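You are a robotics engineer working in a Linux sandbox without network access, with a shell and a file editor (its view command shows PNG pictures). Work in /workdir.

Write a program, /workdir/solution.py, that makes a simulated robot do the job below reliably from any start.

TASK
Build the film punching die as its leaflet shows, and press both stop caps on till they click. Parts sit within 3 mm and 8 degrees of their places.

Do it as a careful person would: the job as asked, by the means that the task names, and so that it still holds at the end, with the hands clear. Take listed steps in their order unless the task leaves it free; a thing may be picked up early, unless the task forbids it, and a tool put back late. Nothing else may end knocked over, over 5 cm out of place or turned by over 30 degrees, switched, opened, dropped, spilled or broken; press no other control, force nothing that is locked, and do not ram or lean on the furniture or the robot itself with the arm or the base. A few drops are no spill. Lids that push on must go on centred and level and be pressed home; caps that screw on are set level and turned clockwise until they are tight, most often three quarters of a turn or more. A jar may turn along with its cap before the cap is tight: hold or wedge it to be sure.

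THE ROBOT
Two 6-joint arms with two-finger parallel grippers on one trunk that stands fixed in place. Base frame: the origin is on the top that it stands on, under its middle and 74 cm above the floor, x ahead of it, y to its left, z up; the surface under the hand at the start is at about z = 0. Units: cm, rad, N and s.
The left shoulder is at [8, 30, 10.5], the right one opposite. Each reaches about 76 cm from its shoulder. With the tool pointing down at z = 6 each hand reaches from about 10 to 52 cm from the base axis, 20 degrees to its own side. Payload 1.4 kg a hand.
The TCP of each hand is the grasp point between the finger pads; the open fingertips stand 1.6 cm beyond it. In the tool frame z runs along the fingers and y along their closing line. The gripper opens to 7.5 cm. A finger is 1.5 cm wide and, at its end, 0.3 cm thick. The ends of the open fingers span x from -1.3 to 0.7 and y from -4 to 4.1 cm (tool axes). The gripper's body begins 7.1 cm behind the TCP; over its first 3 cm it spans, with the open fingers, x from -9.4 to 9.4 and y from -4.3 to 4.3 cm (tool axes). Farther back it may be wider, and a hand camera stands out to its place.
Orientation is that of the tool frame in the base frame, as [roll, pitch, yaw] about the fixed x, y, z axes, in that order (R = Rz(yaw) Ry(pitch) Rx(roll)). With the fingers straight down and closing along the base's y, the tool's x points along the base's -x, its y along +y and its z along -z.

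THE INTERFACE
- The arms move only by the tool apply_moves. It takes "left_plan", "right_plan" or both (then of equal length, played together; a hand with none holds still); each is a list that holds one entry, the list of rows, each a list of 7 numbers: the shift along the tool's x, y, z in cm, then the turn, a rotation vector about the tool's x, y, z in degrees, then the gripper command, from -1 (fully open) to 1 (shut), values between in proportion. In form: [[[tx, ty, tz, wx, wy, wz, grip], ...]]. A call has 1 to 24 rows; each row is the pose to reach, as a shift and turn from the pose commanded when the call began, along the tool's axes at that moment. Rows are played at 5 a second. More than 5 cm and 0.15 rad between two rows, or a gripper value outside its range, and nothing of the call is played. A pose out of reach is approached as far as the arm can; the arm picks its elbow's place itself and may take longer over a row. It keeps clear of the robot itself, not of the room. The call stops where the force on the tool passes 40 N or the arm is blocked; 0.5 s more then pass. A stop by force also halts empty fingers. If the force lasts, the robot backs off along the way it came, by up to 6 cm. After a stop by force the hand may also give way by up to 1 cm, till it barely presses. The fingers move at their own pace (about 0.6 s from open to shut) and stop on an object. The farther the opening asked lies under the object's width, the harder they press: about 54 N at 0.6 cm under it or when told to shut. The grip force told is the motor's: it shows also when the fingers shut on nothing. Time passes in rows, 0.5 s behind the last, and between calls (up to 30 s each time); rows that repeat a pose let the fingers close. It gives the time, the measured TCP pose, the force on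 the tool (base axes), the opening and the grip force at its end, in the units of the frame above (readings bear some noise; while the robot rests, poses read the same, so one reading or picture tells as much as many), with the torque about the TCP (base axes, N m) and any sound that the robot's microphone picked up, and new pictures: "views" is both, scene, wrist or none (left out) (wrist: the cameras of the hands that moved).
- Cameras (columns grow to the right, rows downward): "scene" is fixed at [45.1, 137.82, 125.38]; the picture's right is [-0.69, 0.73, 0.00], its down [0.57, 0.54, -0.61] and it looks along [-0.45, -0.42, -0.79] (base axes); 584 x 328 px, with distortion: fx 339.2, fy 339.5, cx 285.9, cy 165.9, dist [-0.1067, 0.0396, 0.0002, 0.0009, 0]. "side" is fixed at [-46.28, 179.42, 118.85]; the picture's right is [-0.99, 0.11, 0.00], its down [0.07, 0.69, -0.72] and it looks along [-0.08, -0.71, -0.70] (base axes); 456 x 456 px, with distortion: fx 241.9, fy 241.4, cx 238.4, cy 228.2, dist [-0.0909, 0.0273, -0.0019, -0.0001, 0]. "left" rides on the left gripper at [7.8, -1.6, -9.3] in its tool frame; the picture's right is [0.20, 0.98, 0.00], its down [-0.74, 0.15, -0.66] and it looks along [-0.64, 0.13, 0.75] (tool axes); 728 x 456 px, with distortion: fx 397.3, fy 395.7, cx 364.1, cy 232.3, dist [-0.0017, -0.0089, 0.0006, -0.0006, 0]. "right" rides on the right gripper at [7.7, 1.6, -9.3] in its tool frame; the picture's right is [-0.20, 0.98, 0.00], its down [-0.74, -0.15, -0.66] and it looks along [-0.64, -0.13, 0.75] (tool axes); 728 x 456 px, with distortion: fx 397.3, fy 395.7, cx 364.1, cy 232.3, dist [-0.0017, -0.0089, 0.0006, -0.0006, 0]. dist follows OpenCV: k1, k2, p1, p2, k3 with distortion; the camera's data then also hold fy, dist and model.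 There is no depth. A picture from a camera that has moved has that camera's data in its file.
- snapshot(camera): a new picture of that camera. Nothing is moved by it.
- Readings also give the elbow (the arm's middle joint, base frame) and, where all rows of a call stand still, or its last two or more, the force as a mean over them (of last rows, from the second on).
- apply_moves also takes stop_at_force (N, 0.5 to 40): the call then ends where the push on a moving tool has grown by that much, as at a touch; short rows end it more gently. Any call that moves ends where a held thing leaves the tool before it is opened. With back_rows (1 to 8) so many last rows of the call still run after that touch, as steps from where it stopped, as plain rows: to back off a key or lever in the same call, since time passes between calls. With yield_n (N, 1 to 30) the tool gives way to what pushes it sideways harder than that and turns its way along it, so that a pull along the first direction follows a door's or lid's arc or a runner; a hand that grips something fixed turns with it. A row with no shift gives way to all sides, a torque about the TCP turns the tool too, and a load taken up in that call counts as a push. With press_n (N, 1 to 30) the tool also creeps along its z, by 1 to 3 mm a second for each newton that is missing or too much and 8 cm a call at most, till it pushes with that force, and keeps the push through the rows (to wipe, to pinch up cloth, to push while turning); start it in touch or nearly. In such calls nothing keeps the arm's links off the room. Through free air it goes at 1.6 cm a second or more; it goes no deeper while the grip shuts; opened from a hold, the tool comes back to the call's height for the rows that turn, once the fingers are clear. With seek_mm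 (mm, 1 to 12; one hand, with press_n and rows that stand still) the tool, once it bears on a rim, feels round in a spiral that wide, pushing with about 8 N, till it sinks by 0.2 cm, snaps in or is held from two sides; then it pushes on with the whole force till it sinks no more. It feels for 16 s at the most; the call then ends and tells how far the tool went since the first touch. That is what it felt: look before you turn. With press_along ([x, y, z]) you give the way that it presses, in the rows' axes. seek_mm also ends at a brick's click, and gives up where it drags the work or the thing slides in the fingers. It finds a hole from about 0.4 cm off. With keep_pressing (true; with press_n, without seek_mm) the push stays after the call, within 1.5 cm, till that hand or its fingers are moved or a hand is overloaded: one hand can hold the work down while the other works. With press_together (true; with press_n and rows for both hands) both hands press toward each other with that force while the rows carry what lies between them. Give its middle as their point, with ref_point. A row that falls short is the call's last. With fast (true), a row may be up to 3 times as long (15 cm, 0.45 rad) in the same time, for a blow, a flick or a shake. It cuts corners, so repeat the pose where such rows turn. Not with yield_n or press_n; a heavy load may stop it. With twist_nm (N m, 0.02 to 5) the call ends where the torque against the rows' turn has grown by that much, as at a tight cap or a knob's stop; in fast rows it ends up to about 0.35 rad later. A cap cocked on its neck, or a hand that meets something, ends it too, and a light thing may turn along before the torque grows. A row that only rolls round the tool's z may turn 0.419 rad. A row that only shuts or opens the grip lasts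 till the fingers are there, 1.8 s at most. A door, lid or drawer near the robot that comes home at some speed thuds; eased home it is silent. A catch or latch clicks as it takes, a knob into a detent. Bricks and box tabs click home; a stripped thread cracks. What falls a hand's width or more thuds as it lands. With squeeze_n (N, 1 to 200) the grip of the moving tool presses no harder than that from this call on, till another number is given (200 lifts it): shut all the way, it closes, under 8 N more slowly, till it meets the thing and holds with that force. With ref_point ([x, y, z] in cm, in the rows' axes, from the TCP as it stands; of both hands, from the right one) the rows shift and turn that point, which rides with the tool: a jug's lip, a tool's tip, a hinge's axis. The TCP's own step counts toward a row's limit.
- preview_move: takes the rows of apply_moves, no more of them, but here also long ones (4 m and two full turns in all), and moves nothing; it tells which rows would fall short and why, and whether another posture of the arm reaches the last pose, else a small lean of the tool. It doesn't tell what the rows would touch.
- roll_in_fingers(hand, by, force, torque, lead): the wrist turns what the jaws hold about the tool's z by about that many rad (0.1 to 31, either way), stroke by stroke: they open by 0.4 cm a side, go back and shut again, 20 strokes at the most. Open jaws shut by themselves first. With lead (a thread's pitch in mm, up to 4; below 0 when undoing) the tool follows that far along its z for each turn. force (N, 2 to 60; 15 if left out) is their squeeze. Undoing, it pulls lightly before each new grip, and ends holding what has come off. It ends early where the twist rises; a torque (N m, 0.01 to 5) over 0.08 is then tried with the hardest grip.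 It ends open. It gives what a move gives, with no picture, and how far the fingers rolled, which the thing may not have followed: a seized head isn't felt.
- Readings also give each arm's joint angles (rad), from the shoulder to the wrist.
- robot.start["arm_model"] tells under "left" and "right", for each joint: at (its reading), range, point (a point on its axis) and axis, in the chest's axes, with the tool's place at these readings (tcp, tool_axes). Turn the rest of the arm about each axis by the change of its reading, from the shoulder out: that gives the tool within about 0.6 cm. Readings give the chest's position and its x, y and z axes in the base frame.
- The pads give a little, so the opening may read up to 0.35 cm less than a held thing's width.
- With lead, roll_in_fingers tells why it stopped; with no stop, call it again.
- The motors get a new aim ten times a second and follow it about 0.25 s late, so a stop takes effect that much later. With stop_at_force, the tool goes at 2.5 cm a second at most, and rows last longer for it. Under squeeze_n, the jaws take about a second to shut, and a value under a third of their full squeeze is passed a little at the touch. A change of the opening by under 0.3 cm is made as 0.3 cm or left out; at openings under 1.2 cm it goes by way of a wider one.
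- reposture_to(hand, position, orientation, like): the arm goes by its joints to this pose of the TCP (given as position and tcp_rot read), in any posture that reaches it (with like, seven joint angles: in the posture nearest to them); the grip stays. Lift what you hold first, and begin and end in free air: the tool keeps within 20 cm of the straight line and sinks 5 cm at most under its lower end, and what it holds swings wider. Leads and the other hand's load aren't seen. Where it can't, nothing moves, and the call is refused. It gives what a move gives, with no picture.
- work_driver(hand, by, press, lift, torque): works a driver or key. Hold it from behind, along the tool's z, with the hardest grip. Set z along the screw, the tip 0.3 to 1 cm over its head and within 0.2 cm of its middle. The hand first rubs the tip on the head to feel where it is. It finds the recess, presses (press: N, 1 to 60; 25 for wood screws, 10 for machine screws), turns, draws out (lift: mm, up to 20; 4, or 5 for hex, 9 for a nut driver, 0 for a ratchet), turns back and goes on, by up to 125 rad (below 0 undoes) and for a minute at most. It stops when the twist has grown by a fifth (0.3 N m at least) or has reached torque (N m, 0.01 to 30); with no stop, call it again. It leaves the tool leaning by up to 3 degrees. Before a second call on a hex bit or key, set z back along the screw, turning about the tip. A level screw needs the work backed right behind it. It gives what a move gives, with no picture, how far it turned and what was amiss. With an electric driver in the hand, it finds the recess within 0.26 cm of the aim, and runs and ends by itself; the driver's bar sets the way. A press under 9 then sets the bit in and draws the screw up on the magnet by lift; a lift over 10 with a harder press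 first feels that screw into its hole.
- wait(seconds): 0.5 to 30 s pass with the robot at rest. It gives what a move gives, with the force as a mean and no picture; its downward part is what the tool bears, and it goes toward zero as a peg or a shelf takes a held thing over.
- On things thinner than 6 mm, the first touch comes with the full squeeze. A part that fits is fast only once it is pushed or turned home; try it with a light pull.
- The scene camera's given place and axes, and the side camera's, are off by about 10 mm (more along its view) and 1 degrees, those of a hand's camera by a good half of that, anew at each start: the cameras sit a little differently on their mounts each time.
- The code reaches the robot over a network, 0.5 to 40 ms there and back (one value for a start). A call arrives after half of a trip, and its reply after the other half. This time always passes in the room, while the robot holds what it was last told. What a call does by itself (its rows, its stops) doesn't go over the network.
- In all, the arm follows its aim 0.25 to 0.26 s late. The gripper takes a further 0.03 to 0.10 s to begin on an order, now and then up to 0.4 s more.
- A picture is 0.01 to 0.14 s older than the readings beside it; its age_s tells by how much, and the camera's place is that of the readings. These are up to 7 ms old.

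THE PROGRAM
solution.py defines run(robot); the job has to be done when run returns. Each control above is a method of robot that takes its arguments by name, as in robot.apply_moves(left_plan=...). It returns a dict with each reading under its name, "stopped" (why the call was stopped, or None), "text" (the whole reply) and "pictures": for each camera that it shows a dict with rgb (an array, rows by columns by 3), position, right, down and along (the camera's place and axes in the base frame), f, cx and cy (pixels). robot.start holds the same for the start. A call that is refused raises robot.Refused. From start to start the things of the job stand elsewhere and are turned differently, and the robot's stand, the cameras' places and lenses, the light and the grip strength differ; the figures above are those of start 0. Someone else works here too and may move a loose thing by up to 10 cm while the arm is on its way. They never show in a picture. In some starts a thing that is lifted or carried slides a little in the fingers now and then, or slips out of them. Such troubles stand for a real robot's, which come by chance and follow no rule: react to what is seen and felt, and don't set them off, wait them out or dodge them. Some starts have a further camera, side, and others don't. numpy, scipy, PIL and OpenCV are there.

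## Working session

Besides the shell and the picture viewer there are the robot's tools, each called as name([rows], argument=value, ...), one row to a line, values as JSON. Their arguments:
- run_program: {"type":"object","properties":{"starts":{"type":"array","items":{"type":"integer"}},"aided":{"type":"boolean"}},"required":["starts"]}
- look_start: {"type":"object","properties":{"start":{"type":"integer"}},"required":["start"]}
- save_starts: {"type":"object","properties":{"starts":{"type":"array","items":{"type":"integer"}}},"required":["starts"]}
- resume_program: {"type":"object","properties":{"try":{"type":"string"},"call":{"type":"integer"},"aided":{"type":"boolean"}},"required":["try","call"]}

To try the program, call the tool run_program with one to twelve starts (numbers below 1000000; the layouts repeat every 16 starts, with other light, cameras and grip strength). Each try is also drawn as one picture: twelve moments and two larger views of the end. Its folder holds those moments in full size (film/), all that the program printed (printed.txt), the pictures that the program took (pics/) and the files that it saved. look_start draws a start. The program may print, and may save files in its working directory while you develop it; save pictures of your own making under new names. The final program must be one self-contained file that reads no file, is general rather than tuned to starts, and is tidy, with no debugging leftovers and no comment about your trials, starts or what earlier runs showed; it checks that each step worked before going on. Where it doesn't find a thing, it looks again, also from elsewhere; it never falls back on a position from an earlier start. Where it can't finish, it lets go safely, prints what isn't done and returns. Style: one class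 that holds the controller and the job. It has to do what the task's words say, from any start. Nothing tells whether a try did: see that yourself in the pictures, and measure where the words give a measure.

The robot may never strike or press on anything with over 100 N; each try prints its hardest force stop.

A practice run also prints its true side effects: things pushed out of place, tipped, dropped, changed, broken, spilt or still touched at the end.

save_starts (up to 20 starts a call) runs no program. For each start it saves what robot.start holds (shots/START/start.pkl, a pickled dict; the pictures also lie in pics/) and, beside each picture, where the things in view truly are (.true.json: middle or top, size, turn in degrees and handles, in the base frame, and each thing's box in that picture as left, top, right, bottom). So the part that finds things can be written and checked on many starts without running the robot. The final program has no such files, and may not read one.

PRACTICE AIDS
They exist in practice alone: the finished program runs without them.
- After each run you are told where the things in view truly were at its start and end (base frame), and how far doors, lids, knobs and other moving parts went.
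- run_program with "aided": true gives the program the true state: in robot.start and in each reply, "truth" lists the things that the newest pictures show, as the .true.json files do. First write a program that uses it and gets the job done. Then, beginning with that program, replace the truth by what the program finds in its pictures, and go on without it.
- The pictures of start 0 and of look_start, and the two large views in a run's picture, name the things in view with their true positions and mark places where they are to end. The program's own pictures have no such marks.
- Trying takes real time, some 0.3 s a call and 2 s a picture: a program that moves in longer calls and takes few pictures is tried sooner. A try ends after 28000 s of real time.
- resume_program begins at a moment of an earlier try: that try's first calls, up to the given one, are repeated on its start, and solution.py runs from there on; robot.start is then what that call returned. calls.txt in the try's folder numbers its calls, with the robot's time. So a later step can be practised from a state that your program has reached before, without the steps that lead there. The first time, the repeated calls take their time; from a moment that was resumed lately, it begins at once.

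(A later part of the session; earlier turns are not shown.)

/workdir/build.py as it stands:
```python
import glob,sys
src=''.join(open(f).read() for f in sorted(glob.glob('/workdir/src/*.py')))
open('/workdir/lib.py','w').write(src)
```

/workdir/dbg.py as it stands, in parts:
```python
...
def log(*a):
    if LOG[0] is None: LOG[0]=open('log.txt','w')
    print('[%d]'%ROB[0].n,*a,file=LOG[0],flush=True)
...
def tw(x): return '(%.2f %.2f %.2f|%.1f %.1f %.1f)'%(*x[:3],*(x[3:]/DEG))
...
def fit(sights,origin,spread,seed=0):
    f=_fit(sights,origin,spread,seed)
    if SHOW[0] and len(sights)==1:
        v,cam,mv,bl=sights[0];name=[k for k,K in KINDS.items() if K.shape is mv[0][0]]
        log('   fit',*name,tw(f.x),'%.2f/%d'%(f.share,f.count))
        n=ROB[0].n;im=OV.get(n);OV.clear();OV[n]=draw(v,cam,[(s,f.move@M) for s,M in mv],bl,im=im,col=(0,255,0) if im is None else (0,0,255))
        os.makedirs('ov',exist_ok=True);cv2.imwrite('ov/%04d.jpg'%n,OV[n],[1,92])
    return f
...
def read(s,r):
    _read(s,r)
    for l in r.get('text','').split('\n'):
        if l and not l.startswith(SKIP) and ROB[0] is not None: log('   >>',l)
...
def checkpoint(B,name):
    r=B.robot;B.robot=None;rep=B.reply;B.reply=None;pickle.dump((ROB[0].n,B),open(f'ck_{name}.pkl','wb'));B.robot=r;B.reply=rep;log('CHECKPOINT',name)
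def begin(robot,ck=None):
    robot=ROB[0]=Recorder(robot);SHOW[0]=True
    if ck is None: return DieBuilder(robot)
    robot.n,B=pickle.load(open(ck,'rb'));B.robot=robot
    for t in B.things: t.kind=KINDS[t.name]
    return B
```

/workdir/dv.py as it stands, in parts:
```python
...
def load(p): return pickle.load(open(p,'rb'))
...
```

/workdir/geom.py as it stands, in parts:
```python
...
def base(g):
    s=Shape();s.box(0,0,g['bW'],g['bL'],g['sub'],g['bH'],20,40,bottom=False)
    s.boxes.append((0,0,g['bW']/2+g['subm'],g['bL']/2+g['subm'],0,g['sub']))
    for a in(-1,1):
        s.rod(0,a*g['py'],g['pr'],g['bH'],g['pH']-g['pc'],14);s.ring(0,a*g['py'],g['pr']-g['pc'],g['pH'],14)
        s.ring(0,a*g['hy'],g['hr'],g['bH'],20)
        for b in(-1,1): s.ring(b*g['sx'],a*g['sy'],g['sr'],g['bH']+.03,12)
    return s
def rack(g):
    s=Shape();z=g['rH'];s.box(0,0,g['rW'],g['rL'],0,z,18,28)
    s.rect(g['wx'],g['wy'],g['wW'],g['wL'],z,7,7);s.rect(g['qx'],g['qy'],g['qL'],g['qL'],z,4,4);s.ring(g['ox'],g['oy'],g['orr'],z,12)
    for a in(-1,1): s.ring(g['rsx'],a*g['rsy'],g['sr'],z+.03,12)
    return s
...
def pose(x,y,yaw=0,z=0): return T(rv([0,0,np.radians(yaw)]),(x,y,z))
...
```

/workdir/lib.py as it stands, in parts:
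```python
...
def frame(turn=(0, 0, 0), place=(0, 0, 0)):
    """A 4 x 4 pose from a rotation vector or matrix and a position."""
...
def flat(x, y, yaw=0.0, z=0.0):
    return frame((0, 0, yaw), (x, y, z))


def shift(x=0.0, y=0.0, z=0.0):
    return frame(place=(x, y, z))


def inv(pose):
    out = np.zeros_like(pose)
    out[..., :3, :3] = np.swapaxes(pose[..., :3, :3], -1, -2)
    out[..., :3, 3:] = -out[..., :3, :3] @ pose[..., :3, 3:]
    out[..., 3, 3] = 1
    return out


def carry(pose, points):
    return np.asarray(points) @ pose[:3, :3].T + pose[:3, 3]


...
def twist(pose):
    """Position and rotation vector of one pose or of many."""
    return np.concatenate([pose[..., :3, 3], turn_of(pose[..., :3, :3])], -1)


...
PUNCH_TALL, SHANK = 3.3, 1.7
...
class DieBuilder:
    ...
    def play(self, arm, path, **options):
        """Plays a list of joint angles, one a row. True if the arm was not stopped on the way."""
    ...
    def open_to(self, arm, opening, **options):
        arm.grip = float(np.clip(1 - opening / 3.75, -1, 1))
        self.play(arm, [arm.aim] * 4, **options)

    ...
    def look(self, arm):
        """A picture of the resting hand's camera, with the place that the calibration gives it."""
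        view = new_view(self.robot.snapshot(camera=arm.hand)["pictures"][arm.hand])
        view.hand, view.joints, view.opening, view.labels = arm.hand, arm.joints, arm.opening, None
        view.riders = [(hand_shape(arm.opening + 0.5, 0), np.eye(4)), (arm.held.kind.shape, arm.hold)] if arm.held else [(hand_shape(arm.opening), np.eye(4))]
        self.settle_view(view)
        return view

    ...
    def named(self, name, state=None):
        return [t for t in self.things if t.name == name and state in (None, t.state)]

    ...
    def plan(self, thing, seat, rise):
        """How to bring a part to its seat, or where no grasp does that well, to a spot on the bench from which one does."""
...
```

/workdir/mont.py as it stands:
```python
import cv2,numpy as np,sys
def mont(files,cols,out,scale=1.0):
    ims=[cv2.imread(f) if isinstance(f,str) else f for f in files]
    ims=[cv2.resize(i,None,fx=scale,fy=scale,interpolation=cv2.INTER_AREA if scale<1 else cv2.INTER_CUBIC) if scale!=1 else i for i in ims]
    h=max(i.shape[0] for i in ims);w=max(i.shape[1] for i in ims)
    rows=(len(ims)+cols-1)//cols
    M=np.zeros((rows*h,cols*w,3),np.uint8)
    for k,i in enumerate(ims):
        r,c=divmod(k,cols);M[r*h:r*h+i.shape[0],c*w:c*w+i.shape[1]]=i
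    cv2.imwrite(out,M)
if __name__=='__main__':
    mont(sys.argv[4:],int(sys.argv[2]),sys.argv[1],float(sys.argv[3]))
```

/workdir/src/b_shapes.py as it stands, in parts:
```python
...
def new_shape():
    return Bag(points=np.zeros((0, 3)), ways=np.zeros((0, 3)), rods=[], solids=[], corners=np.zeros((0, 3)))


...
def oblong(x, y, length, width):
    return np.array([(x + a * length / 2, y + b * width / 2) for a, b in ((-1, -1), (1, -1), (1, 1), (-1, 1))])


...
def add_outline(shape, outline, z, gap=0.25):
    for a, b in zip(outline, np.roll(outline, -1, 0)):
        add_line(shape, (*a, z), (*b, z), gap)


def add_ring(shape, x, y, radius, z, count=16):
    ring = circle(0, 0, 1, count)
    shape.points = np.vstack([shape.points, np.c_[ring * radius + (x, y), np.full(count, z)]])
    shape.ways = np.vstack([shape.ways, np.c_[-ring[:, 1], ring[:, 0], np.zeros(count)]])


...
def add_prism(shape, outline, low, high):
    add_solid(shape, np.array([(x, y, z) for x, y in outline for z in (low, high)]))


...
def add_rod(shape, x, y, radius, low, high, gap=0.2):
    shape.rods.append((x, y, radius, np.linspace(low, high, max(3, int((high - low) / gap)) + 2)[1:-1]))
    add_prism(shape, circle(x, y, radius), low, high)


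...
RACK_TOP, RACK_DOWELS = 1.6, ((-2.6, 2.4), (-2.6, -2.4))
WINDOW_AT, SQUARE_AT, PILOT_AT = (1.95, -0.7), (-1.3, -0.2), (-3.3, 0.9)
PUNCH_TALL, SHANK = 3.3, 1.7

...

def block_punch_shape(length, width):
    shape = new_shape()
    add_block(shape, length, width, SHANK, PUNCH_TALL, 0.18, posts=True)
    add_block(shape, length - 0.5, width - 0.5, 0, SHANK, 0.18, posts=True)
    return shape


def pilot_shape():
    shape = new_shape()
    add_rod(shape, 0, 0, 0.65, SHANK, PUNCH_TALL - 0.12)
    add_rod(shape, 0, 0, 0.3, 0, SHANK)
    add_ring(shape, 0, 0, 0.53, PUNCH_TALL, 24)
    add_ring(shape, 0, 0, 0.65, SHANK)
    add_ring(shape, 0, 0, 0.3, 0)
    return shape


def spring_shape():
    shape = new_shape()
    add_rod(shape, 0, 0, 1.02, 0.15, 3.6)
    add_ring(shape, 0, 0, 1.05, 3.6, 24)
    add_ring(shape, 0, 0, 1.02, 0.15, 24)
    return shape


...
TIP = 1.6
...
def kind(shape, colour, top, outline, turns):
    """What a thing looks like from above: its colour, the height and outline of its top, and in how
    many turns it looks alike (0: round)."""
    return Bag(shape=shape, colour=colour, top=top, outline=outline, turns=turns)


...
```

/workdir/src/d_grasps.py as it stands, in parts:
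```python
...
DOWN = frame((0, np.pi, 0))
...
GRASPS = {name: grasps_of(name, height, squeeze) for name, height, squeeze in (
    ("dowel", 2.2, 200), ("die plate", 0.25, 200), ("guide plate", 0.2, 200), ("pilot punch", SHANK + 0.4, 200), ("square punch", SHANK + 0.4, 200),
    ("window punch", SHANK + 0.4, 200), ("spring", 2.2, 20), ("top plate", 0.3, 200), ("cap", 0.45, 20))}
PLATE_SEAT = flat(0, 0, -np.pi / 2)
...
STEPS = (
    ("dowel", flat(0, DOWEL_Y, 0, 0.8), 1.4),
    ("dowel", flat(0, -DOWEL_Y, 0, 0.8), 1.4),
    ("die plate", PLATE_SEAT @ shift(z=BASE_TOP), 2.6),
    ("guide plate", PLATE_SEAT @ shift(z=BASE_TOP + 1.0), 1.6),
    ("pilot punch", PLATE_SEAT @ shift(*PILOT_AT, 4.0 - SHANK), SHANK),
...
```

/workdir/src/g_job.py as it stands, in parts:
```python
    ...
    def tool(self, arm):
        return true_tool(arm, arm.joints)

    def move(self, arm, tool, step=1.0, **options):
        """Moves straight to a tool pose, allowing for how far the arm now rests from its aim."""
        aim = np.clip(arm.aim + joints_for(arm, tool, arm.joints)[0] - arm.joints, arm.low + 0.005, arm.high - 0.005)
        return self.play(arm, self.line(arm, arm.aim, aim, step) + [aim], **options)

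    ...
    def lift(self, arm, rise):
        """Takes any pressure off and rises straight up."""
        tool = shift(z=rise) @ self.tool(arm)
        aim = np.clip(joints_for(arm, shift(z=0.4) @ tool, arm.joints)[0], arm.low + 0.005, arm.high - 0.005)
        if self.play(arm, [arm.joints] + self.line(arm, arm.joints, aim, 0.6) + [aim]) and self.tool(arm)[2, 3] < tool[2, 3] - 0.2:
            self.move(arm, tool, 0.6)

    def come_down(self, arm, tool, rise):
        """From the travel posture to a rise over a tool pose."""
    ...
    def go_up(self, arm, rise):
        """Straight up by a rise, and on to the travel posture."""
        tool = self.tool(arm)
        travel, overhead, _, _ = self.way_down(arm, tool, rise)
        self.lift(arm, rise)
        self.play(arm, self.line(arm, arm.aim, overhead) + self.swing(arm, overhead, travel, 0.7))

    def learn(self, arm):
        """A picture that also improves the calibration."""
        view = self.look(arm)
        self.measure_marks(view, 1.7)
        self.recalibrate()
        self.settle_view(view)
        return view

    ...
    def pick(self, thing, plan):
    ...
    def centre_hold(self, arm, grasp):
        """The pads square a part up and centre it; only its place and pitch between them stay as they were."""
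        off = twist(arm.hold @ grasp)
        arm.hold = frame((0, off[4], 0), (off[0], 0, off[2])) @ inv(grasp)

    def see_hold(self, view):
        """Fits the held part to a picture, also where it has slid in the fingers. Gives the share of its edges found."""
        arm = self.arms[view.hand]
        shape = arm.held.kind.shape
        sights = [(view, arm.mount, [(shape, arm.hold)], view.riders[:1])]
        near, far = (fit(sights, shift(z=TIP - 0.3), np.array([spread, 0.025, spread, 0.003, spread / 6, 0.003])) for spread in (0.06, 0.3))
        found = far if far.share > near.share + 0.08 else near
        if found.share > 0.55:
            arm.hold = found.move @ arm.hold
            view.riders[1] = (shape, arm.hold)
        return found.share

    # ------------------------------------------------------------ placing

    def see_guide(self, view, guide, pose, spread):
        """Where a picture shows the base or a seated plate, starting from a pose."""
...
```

View /workdir/v/a.png

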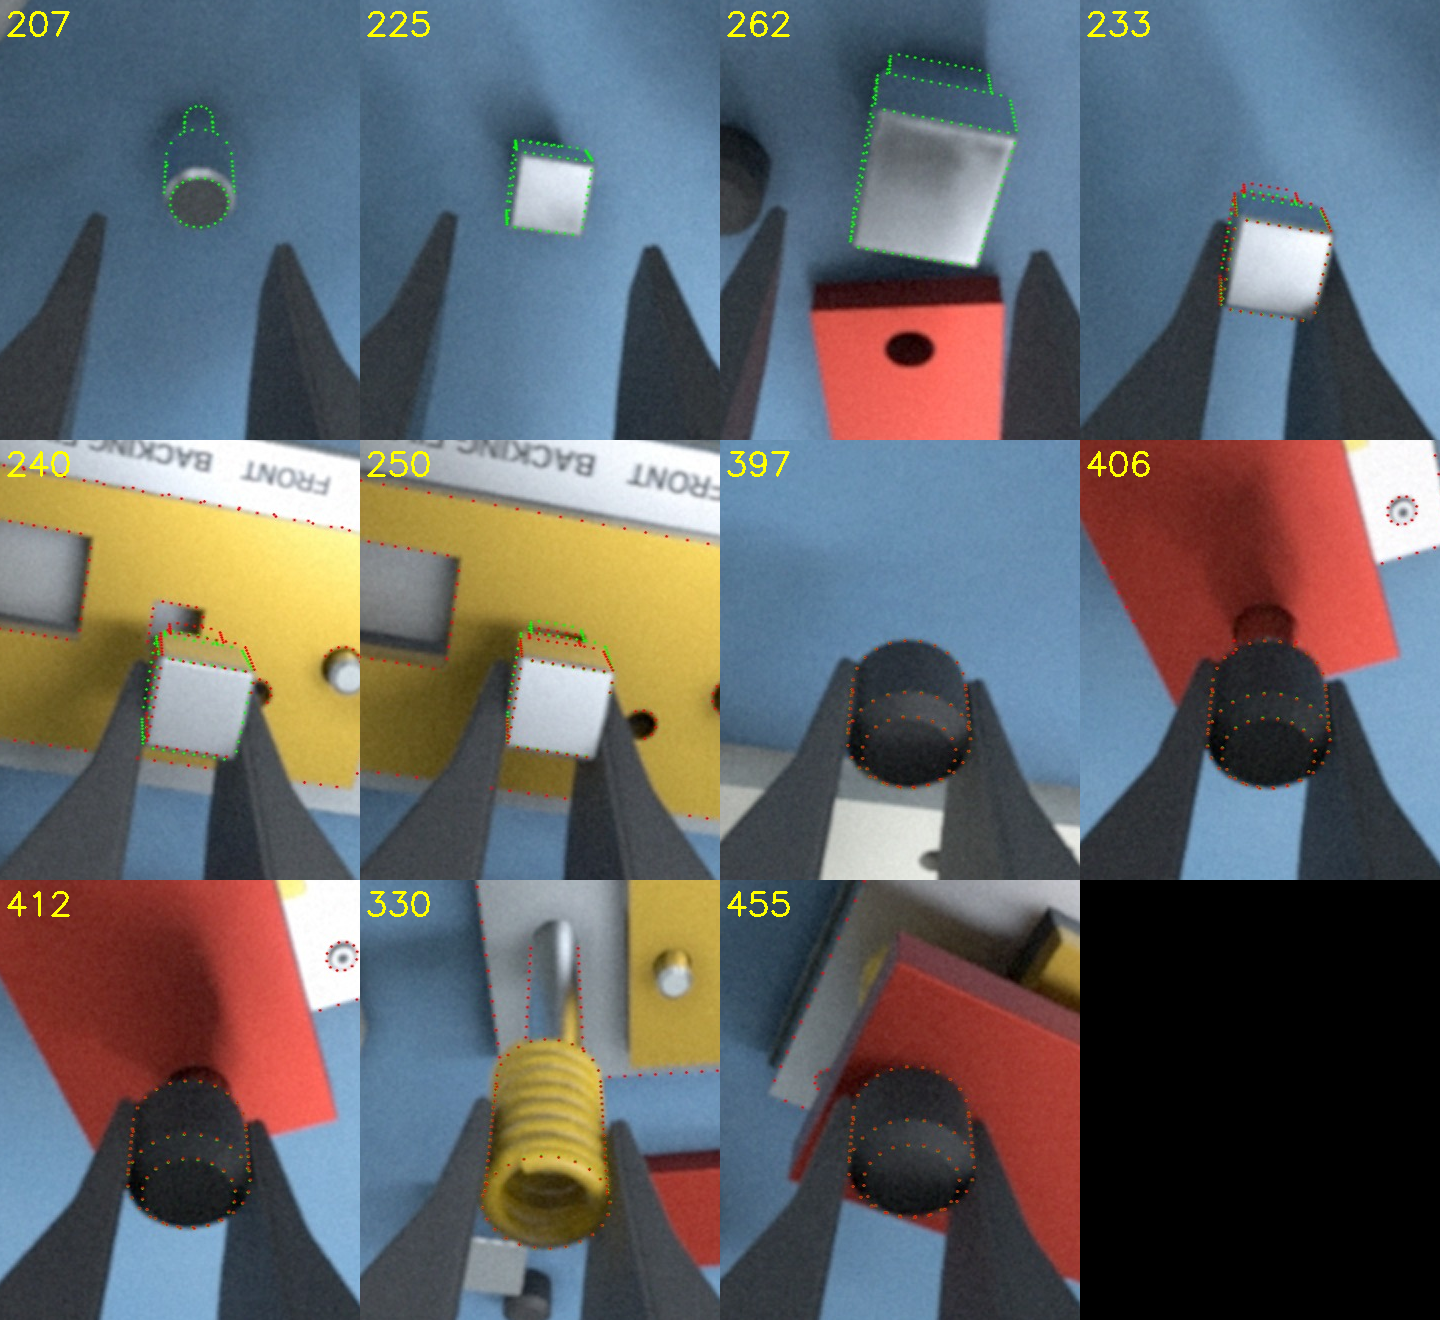

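```bash
cd /workdir
cat > t2.py <<'E'
from dv import *
D=load('runs/008_start0/log.pkl')
ims=[]
def c(i,x,y,w=50,h=62,s=3.6):
    im=D['log'][i]['pictures']['left']['rgb'][max(0,y-h):y+h,x-w:x+w,::-1]
    im=cv2.resize(im,None,fx=s,fy=s,interpolation=cv2.INTER_CUBIC);ims.append((255*(im/im.max())**.8).astype('u1'))
c(56,356,140);c(62,339,115);c(68,333,115);c(74,330,120);c(80,334,120);c(74,643,258);c(17,495,310);c(74,604,311)
mont(ims,4,'v/a.png')
E
python3 t2.py
```

```text
(no output)
```

View /workdir/v/a.png

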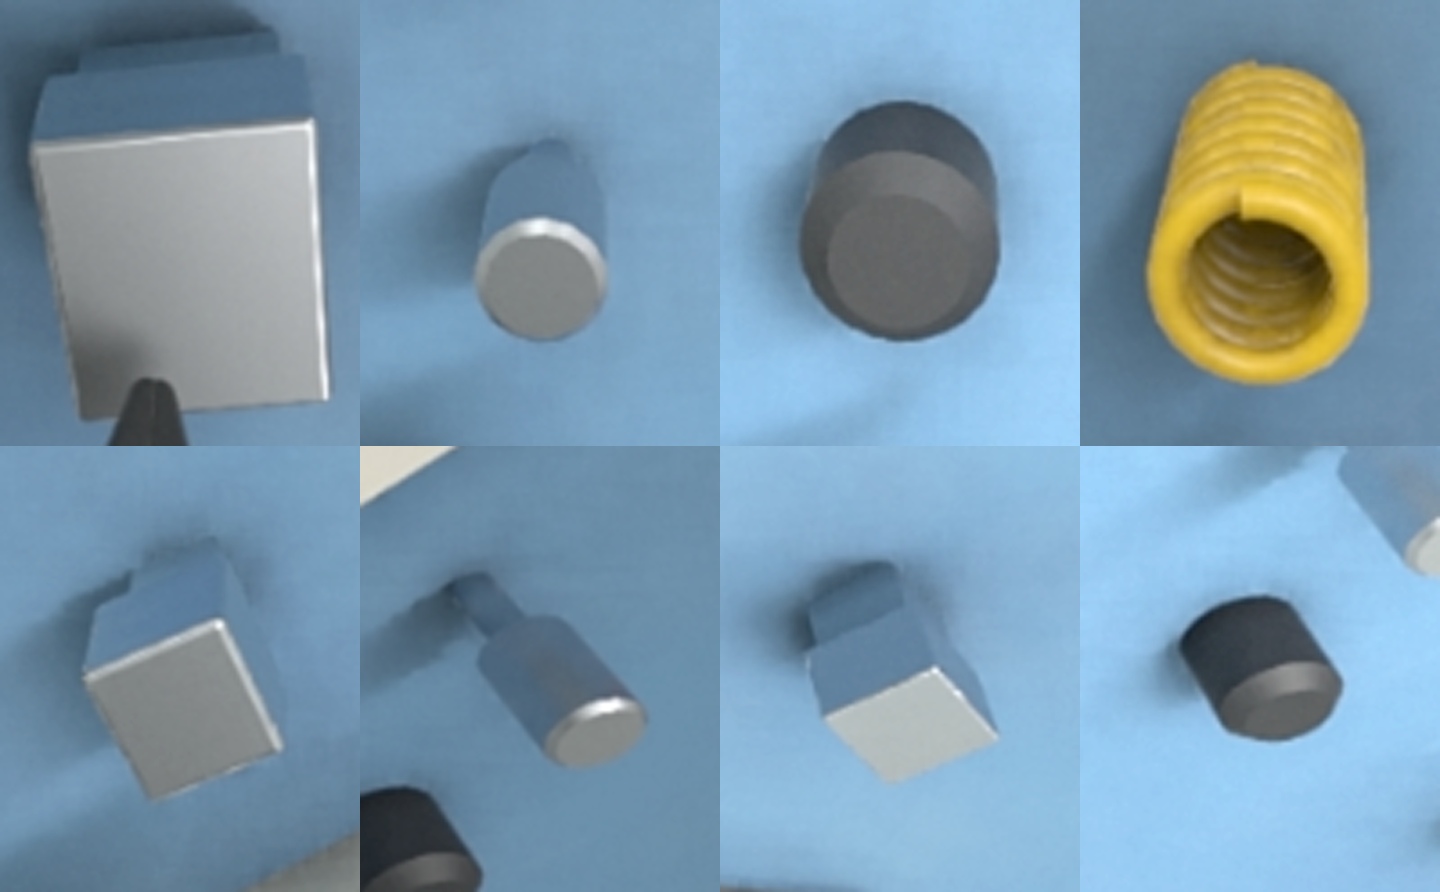

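```bash
cd /workdir && python3 - <<'E'
p='src/b_shapes.py';s=open(p).read()
a=s.index("def block_punch_shape(");b=s.index("def spring_shape(")
s=s[:a]+'''def block_punch_shape(length, width):
    """Its sides mirror what is round them, so it is mostly the top that counts."""
    shape = new_shape()
    for size, low, high in ((0, SHANK, PUNCH_TALL - 0.06), (0.5, 0, SHANK)):
        outline = oblong(0, 0, length - size, width - size)
        add_prism(shape, outline, low, high)
        add_outline(shape, outline, low, 0.6)
    add_outline(shape, oblong(0, 0, length, width), PUNCH_TALL - 0.06, 0.1)
    return shape


def pilot_shape():
    shape = new_shape()
    add_rod(shape, 0, 0, 0.65, SHANK, PUNCH_TALL - 0.1, 0.5)
    add_rod(shape, 0, 0, 0.3, 0, SHANK, 0.5)
    add_ring(shape, 0, 0, 0.65, PUNCH_TALL - 0.1, 44)
    return shape


'''+s[b:]
s=s.replace("PUNCH_TALL, SHANK = 3.3, 1.7","PUNCH_TALL, SHANK = 3.3, 1.5")
open(p,'w').write(s)
p='src/d_grasps.py';s=open(p).read()
s=s.replace("SHANK + 0.4","SHANK + 0.6").replace('("die plate", 0.25','("die plate", 0.4').replace('("guide plate", 0.2','("guide plate", 0.35').replace('("top plate", 0.3','("top plate", 0.45').replace('("cap", 0.45','("cap", 0.65')
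open(p,'w').write(s)
p='src/g_job.py';s=open(p).read()
a=s.index("    def see_hold(");b=s.index("    # ------------------------------------------------------------ placing")
s=s[:a]+'''    def see_hold(self, view):
        """Fits the held part to a picture, also where it has slid in the fingers. Gives the share of its edges found."""
        arm = self.arms[view.hand]
        shape = arm.held.kind.shape
        sights = [(view, arm.mount, [(shape, arm.taken)], view.riders[:1])]
        near, far = (fit(sights, shift(z=TIP - 0.6), np.array([spread, 0.04, spread, 0.002, pitch, 0.002])) for spread, pitch in ((0.05, 0.002), (0.3, 0.04)))
        found = far if far.share > near.share + 0.12 else near
        if found.share > 0.55:
            arm.hold = found.move @ arm.taken
            arm.taken = arm.hold if found is far else arm.taken
            view.riders[1] = (shape, arm.hold)
        return found.share

'''+s[b:]
s=s.replace("arm.hold = frame((0, off[4], 0)","arm.hold = arm.taken = frame((0, off[4], 0)")
open(p,'w').write(s)
E
cat > solution.py <<'E'
import sys; sys.path.insert(0,'/workdir')
from dbg import *
def place(B,th,plan,seat,rise):
    A=plan.arm;G=GRASPS[th.name];base=B.named('base')[0];guide=B.named('guide plate')[0] if 'punch' in th.name else base
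    rel=inv(guide.pose)@base.pose@seat@G.poses[plan.regrasp]@inv(G.poses[plan.grasp])
    B.see_hold(B.look(A));B.go_up(A,.1)
    B.come_down(A,guide.pose@rel@inv(A.hold),rise+1.2)
    B.learn(A);P=guide.pose
    def see(spread,tag=''):
        nonlocal P
        v=B.look(A);B.see_hold(v);f=B.see_guide(v,guide,P,spread);P=f.pose
        e=twist(inv(P@rel)@v.tool@A.hold);log(tag,' part off',tw(e),'F',A.force,'hold',tw(twist(A.hold@G.poses[plan.grasp])));return e
    see(.3)
    for d in ((.15,0),(0,.15),(-.2,.1),(.1,-.25),(0,0)):
        log('-- offset',d)
        B.move(A,P@rel@shift(*d,rise+.4)@inv(A.hold));e=see(.08,'hover')
        B.move(A,P@rel@shift(*d,rise-.6)@inv(A.hold),.2,stop_at_force=10);e=see(.08,'touch')
        if e[2]>rise-.35:
            t=B.reply.get('time_s');B.play(A,[A.aim]*3,press_n=8,seek_mm=4);A.aim=A.joints;log('time',B.reply['time_s']);e=see(.08,'sought')
        if d!=(0,0): B.lift(A,rise+.5-e[2]);see(.08,'lifted')
    B.play(A,[A.aim]*10,press_n=8);e=see(.08,'pressed')
    A.aim=A.joints
    B.open_to(A,A.width+1.0);th.pose=base.pose@seat;th.state='seated';th.on=base;A.held=None
    B.lift(A,2);B.look(A);B.go_up(A,max(rise-1,1))
def run(robot):
    B=begin(robot,'/workdir/runs/016_start2/ck_3.pkl');A=B.arms['left'];base=B.named('base')[0];rack=B.named('rack')[0]
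    for op in (1.,-.3):
        A.grip=op
        T=rack.pose@flat(-1,0,0,RACK_TOP)@DOWN@shift(z=-TIP);B.come_down(A,T,2);P=B.see_guide(B.look(A),rack,rack.pose,.3).pose
        for z in (.8,-.2,-.4):
            B.move(A,shift(z=z)@P@inv(rack.pose)@T);v=B.look(A);P=B.see_guide(v,rack,P,.1).pose;log('tip',carry(inv(P)@v.tool,[0,0,TIP])-(0,0,RACK_TOP),A.force)
        B.go_up(A,3)
    for k,(name,seat,rise) in list(enumerate(STEPS))[4:7]:
        th=B.named(name,'loose')[0];th.set_down=True;p=B.plan(th,B.named('base')[0].pose@seat,rise)
        log('STEP',name,p.arm.hand,p.cost)
        if not B.pick(th,p): log('pick failed');B.go_up(p.arm,2);continue
        log('width',p.arm.opening)
        place(B,th,p,seat,rise);checkpoint(B,k)
    A.grip=-1.;V=[]
    for yaw,y in ((0,-2),(0,2),(-.8,0),(.8,0),(-1.57,0),(1.57,0)):
        T=base.pose@flat(0,y,yaw,9.5)@shift(-1.5)@DOWN@shift(z=-TIP)
        B.come_down(A,T,.1) if not V else B.move(A,T,2);V.append(B.look(A))
    B.go_up(A,1);pickle.dump(V,open('around.pkl','wb'));checkpoint(B,'end')
E
python3 build.py
```

```text
(no output)
```

resume_program(try="016_start2", call=188)

```text
start 2: the program ran to its end; ended at 660 s after 250 calls; force stops 0; side effects: none; picture: runs/018_start2/film.png
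truly, at the start (base frame, cm): black die plate middle [36.4, 55.6, 0.5], turned 81.0 degrees; brass guide plate middle [15.8, 46.7, 0.4], turned 17.0 degrees; red top plate middle [38.5, 33.1, 0.6], turned -88.0 degrees; window punch middle [38.3, 19.4, 1.7], turned -102.0 degrees; square punch middle [14.9, 28.3, 1.7], turned -124.0 degrees; yellow die spring middle [43.6, 2.2, 1.9], turned -87.0 degrees; yellow die spring middle [48.3, 23.4, 1.9], turned -82.0 degrees; black stop cap middle [16.6, 10.4, 0.9], turned 55.0 degrees; black stop cap middle [42.9, 20.6, 0.9], turned -64.0 degrees; black front bezel middle [28.0, -29.0, 3.8], turned -90.0 degrees; silver thumb nut middle [28.0, -23.4, 4.9], turned -90.0 degrees; display leaflet middle [58.9, -29.0, 13.3], turned -90.0 degrees; punching die leaflet middle [62.2, 37.5, 13.3], turned -90.0 degrees; scrap tray middle [31.5, -49.0, 1.1], turned -90.0 degrees; cracked screen middle [25.5, -9.5, 1.6], turned -87.0 degrees
truly, at the end (base frame, cm): black die plate middle [27.5, 30.5, 2.7], turned -90.0 degrees; brass guide plate middle [27.5, 30.6, 3.6], turned -90.0 degrees; red top plate middle [38.5, 33.1, 0.6], turned -88.0 degrees; window punch middle [26.8, 28.6, 4.2], turned 90.0 degrees; square punch middle [27.3, 31.8, 4.2], turned 90.0 degrees; pilot punch middle [28.4, 33.8, 4.2], turned -105.0 degrees; steel dowel middle [27.5, 35.5, 2.8], turned -165.0 degrees; yellow die spring middle [43.6, 2.2, 1.9], turned -87.0 degrees; steel dowel middle [27.5, 25.5, 3.0], turned -60.0 degrees; yellow die spring middle [48.3, 23.4, 1.9], turned -82.0 degrees; black stop cap middle [16.6, 10.4, 0.9], turned 55.0 degrees; black stop cap middle [42.9, 20.6, 0.9], turned -64.0 degrees; silver thumb nut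 middle [28.0, -34.6, 4.9], turned -90.0 degrees; silver thumb nut middle [28.0, -23.4, 4.9], turned -90.0 degrees; black front bezel middle [28.0, -29.0, 3.8], turned -90.0 degrees; cracked screen middle [25.5, -9.5, 1.6], turned -87.0 degrees
```

```bash
cd /workdir && grep -v "  fit\|lifted" runs/018_*/log.txt | sed 's/; the commanded pose.*//;s/the left tool went since the first touch/went/;s/stopped in row . (left hand)//'
```

```text
[193] tip [-1.   -0.08  0.84] [-1.   0.1  1.3]
[195] tip [-1.04 -0.04  0.4 ] [ 1.7 -0.9  5.9]
[197] tip [-1.04 -0.04  0.39] [ 2.8 -0.9 11.8]
[204] tip [-1.07 -0.01  0.71] [-0.3 -0.5  1.4]
[206] tip [-1.06 -0.07  0.41] [ 0.5 -1.1  5.7]
[208] tip [-1.06 -0.07  0.41] [ 0.4 -1.7 11.9]
[212] STEP pilot punch left 2.2668962681754277
[221] width 1.17
[228]   part off (0.05 -0.01 3.01|0.1 -0.7 -0.5) F [-0.1 -1.6  1.7] hold (-0.01 0.09 -0.09|0.0 -0.3 -0.0)
[228] -- offset (0.15, 0)
[230] hover  part off (0.26 0.02 1.93|-0.0 -0.2 -0.2) F [-1.5 -0.3  0.6] hold (-0.02 0.08 -0.08|0.1 -0.3 -0.0)
[232] touch  part off (0.13 -0.07 1.14|-0.1 -0.2 0.3) F [ 0.2 -0.9  3.9] hold (-0.01 0.09 -0.09|0.0 -0.3 -0.0)
[234] -- offset (0, 0.15)
[236] hover  part off (0.10 -0.04 2.02|-0.2 -0.1 0.1) F [-0.5 -1.3 -1.1] hold (-0.02 0.09 -0.08|0.0 -0.3 -0.0)
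[238] touch  part off (0.13 0.20 1.18|0.0 -0.6 -0.0) F [-0.1 -1.2  0.8] hold (-0.03 0.07 -0.07|0.1 -0.3 -0.0)
[239]    >> went: [0.0, -0.04, -0.01]
[239] time 319.2
[240] sought  part off (0.16 0.40 1.18|3.9 -0.9 -1.2) F [-2.6 -1.  10.5] hold (-0.01 0.08 -0.10|0.0 -0.3 -0.0)
[243] -- offset (-0.2, 0.1)
[245] hover  part off (-0.10 -0.08 1.90|-0.1 -0.4 -0.5) F [-1.8 -1.1 -1.3] hold (-0.01 0.09 -0.09|0.0 -0.3 -0.0)
[247] touch  part off (-0.15 -0.02 1.18|-0.2 -0.0 -0.0) F [ 0.7 -0.1  2. ] hold (-0.01 0.09 -0.09|0.0 -0.3 -0.0)
[248]    >> went: [0.0, -0.04, -0.01]
[248] time 342.4
[249] sought  part off (-0.08 0.09 1.16|2.3 -0.9 -0.7) F [-1.2 -0.6 10.4] hold (-0.02 0.08 -0.09|0.1 -0.3 -0.0)
[252] -- offset (0.1, -0.25)
[254] hover  part off (0.11 -0.39 1.93|0.3 -0.1 -0.4) F [-1.7 -0.4 -0.9] hold (-0.03 0.08 -0.07|0.1 -0.3 -0.0)
[256] touch  part off (0.13 -0.24 1.19|-0.1 -0.0 0.0) F [ 0.  -0.3  1.2] hold (-0.02 0.09 -0.09|0.0 -0.3 -0.0)
[257]    >> went: [0.0, -0.06, -0.38]
[257] time 366.2
[258] sought  part off (0.25 -0.11 -0.08|1.4 -1.1 0.1) F [-0.2 -0.9  9.7] hold (-0.02 0.10 -0.10|0.0 -0.3 -0.0)
[261] -- offset (0, 0)
[263] hover  part off (0.08 -0.17 2.10|-0.1 -0.6 0.1) F [-0.5 -1.  -1.2] hold (-0.01 0.09 -0.10|0.0 -0.3 -0.0)
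[265] touch  part off (0.15 -0.06 1.14|-0.1 -0.3 -0.0) F [ 0.3 -0.9  1.4] hold (-0.01 0.10 -0.10|0.0 -0.3 -0.0)
[267] pressed  part off (0.22 -0.09 -0.09|-0.2 -0.5 -0.0) F [ 1.2 -1.1  9. ] hold (-0.01 0.07 -0.10|0.0 -0.3 -0.0)
[274] CHECKPOINT 4
[282] STEP square punch left 4.25796559438119
[294] width 1.38
[303]   part off (-0.06 0.28 3.30|0.1 -1.0 0.0) F [ 0.2 -1.7  0.7] hold (0.53 0.12 -0.71|0.0 -0.7 -0.0)
[303] -- offset (0.15, 0)
[305] hover  part off (-0.01 -0.00 1.85|-0.2 -0.1 0.3) F [0.4 0.7 0.6] hold (0.53 0.12 -0.70|0.0 -0.7 0.0)
[307] touch  part off (0.21 0.10 1.16|0.4 0.2 -0.1) F [-0.1  0.6  1.8] hold (0.55 0.12 -0.73|0.0 -0.7 -0.0)
[308]    >> went: [0.03, -0.02, 0.02]
[308] time 438.0
[309] sought  part off (-0.07 0.13 0.79|2.5 4.5 -1.1) F [ 2.  -1.5 11.6] hold (0.56 0.11 -0.73|0.1 -0.7 -0.0)
[312] -- offset (0, 0.15)
[314] hover  part off (0.37 -0.30 1.64|-0.8 -0.6 -0.1) F [-0.3 -1.1 -0.7] hold (0.53 0.12 -0.69|0.1 -0.7 0.0)
[316] touch  part off (0.27 0.10 1.10|-0.1 -0.9 -0.1) F [-0.3 -0.1  0.4] hold (0.54 0.12 -0.69|0.1 -0.7 -0.0)
[319] -- offset (-0.2, 0.1)
[321] hover  part off (0.05 0.04 1.89|-0.2 -1.0 0.4) F [-3.2  0.6 -1. ] hold (0.54 0.12 -0.70|0.0 -0.7 -0.0)
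[323] touch  part off (-0.07 0.13 1.17|0.1 -0.3 0.2) F [0.4 0.1 0.3] hold (0.54 0.12 -0.69|0.0 -0.8 -0.0)
[324]    >> went: [-0.08, -0.11, -0.39]
[324] time 467.1
[325] sought  part off (-0.07 0.11 0.77|1.9 3.5 -0.9) F [ 3.1 -1.3  9.6] hold (0.56 0.12 -0.71|0.0 -0.7 0.0)
[328] -- offset (0.1, -0.25)
[330] hover  part off (0.64 -0.40 1.68|-0.1 -1.0 -0.4) F [-0.9 -0.6 -1.4] hold (0.53 0.12 -0.68|0.1 -0.8 0.0)
[332] touch  part off (0.47 -0.35 1.56|-0.2 -1.0 -0.4) F [-2.5 -2.5  5.6] hold (0.53 0.12 -0.68|0.0 -0.7 0.0)
[333]    >> went: [0.34, 0.59, -0.52]
[333]    >> : it sank and bears again, or is held from two sides
[333] time 479.2
[334] sought  part off (-0.02 0.05 1.03|1.3 -0.9 0.6) F [ 1.3 -1.8  0.3] hold (0.53 0.12 -0.67|0.1 -0.8 -0.0)
[336] -- offset (0, 0)
[338] hover  part off (-0.09 -0.05 2.09|0.5 -0.4 0.4) F [-0.7  1.6 -0.2] hold (0.53 0.12 -0.67|0.0 -0.7 -0.0)
[340] touch  part off (0.02 0.10 0.98|0.0 -0.1 0.1) F [ 0.6  1.  -0.1] hold (0.56 0.12 -0.71|0.1 -0.6 -0.0)
[342] pressed  part off (0.01 0.12 0.65|0.1 -0.2 -0.2) F [-0.3 -5.6  9.3] hold (0.55 0.12 -0.70|0.1 -0.7 -0.0)
[349] CHECKPOINT 5
[351] STEP window punch left 2.3301104614004426
[362] width 2.55
[371]   part off (0.06 0.24 2.75|-0.2 -0.3 0.1) F [ 1.5  0.2 -0.3] hold (0.47 0.05 -0.20|-0.0 -3.7 -0.1)
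[371] -- offset (0.15, 0)
[373] hover  part off (0.09 0.01 1.83|-0.3 -0.3 0.2) F [ 0.2  0.9 -0.9] hold (0.45 0.05 -0.17|-0.1 -3.8 -0.1)
[375] touch  part off (0.14 0.00 0.99|0.5 0.3 0.1) F [-0.7  1.1 -0.5] hold (0.45 0.06 -0.18|-0.0 -3.8 -0.1)
[378] -- offset (0, 0.15)
[380] hover  part off (0.03 -0.00 1.97|0.1 -0.1 -0.3) F [-1.2 -0.4 -1.2] hold (0.46 0.06 -0.19|-0.1 -3.7 -0.1)
[382] touch  part off (0.13 0.33 1.37|0.2 -0.2 0.1) F [-0.9 -0.4  0.7] hold (0.45 0.05 -0.19|-0.0 -3.8 -0.2)
[383]    >> went: [0.04, -0.01, -0.09]
[383] time 555.5
[384] sought  part off (0.04 0.53 1.34|3.0 1.2 0.1) F [-0.4 -2.6  9.1] hold (0.45 0.05 -0.19|-0.1 -3.8 -0.1)
[387] -- offset (-0.2, 0.1)
[389] hover  part off (0.10 -0.06 1.87|0.1 -0.6 0.2) F [-1.9 -1.  -2.2] hold (0.45 0.06 -0.19|-0.1 -3.7 -0.1)
[391] touch  part off (-0.06 0.06 1.37|-0.3 -0.6 -0.1) F [-1.5 -0.9  1.3] hold (0.44 0.05 -0.17|-0.1 -3.7 -0.1)
[392]    >> went: [0.03, 0.01, -0.05]
[392] time 578.7
[393] sought  part off (-0.23 0.44 1.37|3.2 3.2 0.9) F [3.3 0.7 8.6] hold (0.46 0.04 -0.20|-0.1 -3.8 -0.2)
[396] -- offset (0.1, -0.25)
[398] hover  part off (0.37 -0.51 1.54|-0.6 -0.6 0.5) F [ 0.4 -1.8 -3.1] hold (0.43 0.13 -0.15|0.0 -3.8 -0.1)
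[400] touch  part off (0.26 -0.31 1.38|0.1 -0.5 0.0) F [ 0.  -1.4  0.8] hold (0.46 0.05 -0.20|-0.1 -3.7 -0.1)
[401]    >> went: [0.05, 0.04, 0.01]
[401] time 601.4
[402] sought  part off (0.18 -0.13 1.42|2.8 4.1 0.5) F [1.4 1.  9.3] hold (0.45 0.04 -0.19|-0.1 -3.8 -0.1)
[405] -- offset (0, 0)
[407] hover  part off (0.65 -0.35 1.51|-0.5 -1.3 0.4) F [-1.4 -0.5 -2.2] hold (0.45 0.13 -0.19|-0.0 -3.7 -0.2)
[409] touch  part off (0.27 -0.17 1.36|-0.2 -0.5 0.0) F [ 0.1 -1.8  1.1] hold (0.46 0.06 -0.20|-0.1 -3.7 -0.1)
[410]    >> went: [0.19, 0.12, -1.23]
[410]    >> : it sank and bears again, or is held from two sides
[410] time 613.0
[411] sought  part off (0.20 0.01 0.15|0.4 0.0 -0.0) F [-0.1 -0.9  0.7] hold (0.46 0.04 -0.24|-0.0 -3.9 -0.1)
[413] pressed  part off (0.22 0.01 0.13|0.6 0.1 0.1) F [ 0.2 -2.2 10.2] hold (0.47 0.04 -0.25|-0.0 -3.9 -0.1)
[420] CHECKPOINT 6
[438] CHECKPOINT end
```

```bash
cd /workdir; ls; wc -l src/*.py *.py
```

```text
__pycache__
ba.py
ba2.py
ba3.py
build.py
cal.py
crop.py
dbg.py
dev.py
dv.py
edge.py
g1.pkl
g2.pkl
geom.py
kfit.py
kin.py
lib.py
mont.py
pics
poses9.pkl
rec.py
runs
shots
show.py
solution.py
src
start0
t.py
t2.py
t3.py
tools_list.py
tplan.py
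truth.pkl
v
vis.py
    72 src/a_head.py
   247 src/b_shapes.py
   188 src/c_vision.py
   133 src/d_arm.py
    43 src/d_grasps.py
   241 src/e_control.py
   156 src/f_plan.py
   117 src/g_job.py
    43 ba.py
    14 ba2.py
    16 ba3.py
     3 build.py
    31 cal.py
    12 crop.py
    53 dbg.py
    45 dev.py
    57 dv.py
    73 edge.py
    36 geom.py
    28 kfit.py
    49 kin.py
  1197 lib.py
    12 mont.py
    33 rec.py
     7 show.py
    43 solution.py
    19 t.py
     8 t2.py
    15 t3.py
     7 tools_list.py
    21 tplan.py
    16 vis.py
  3035 total
```

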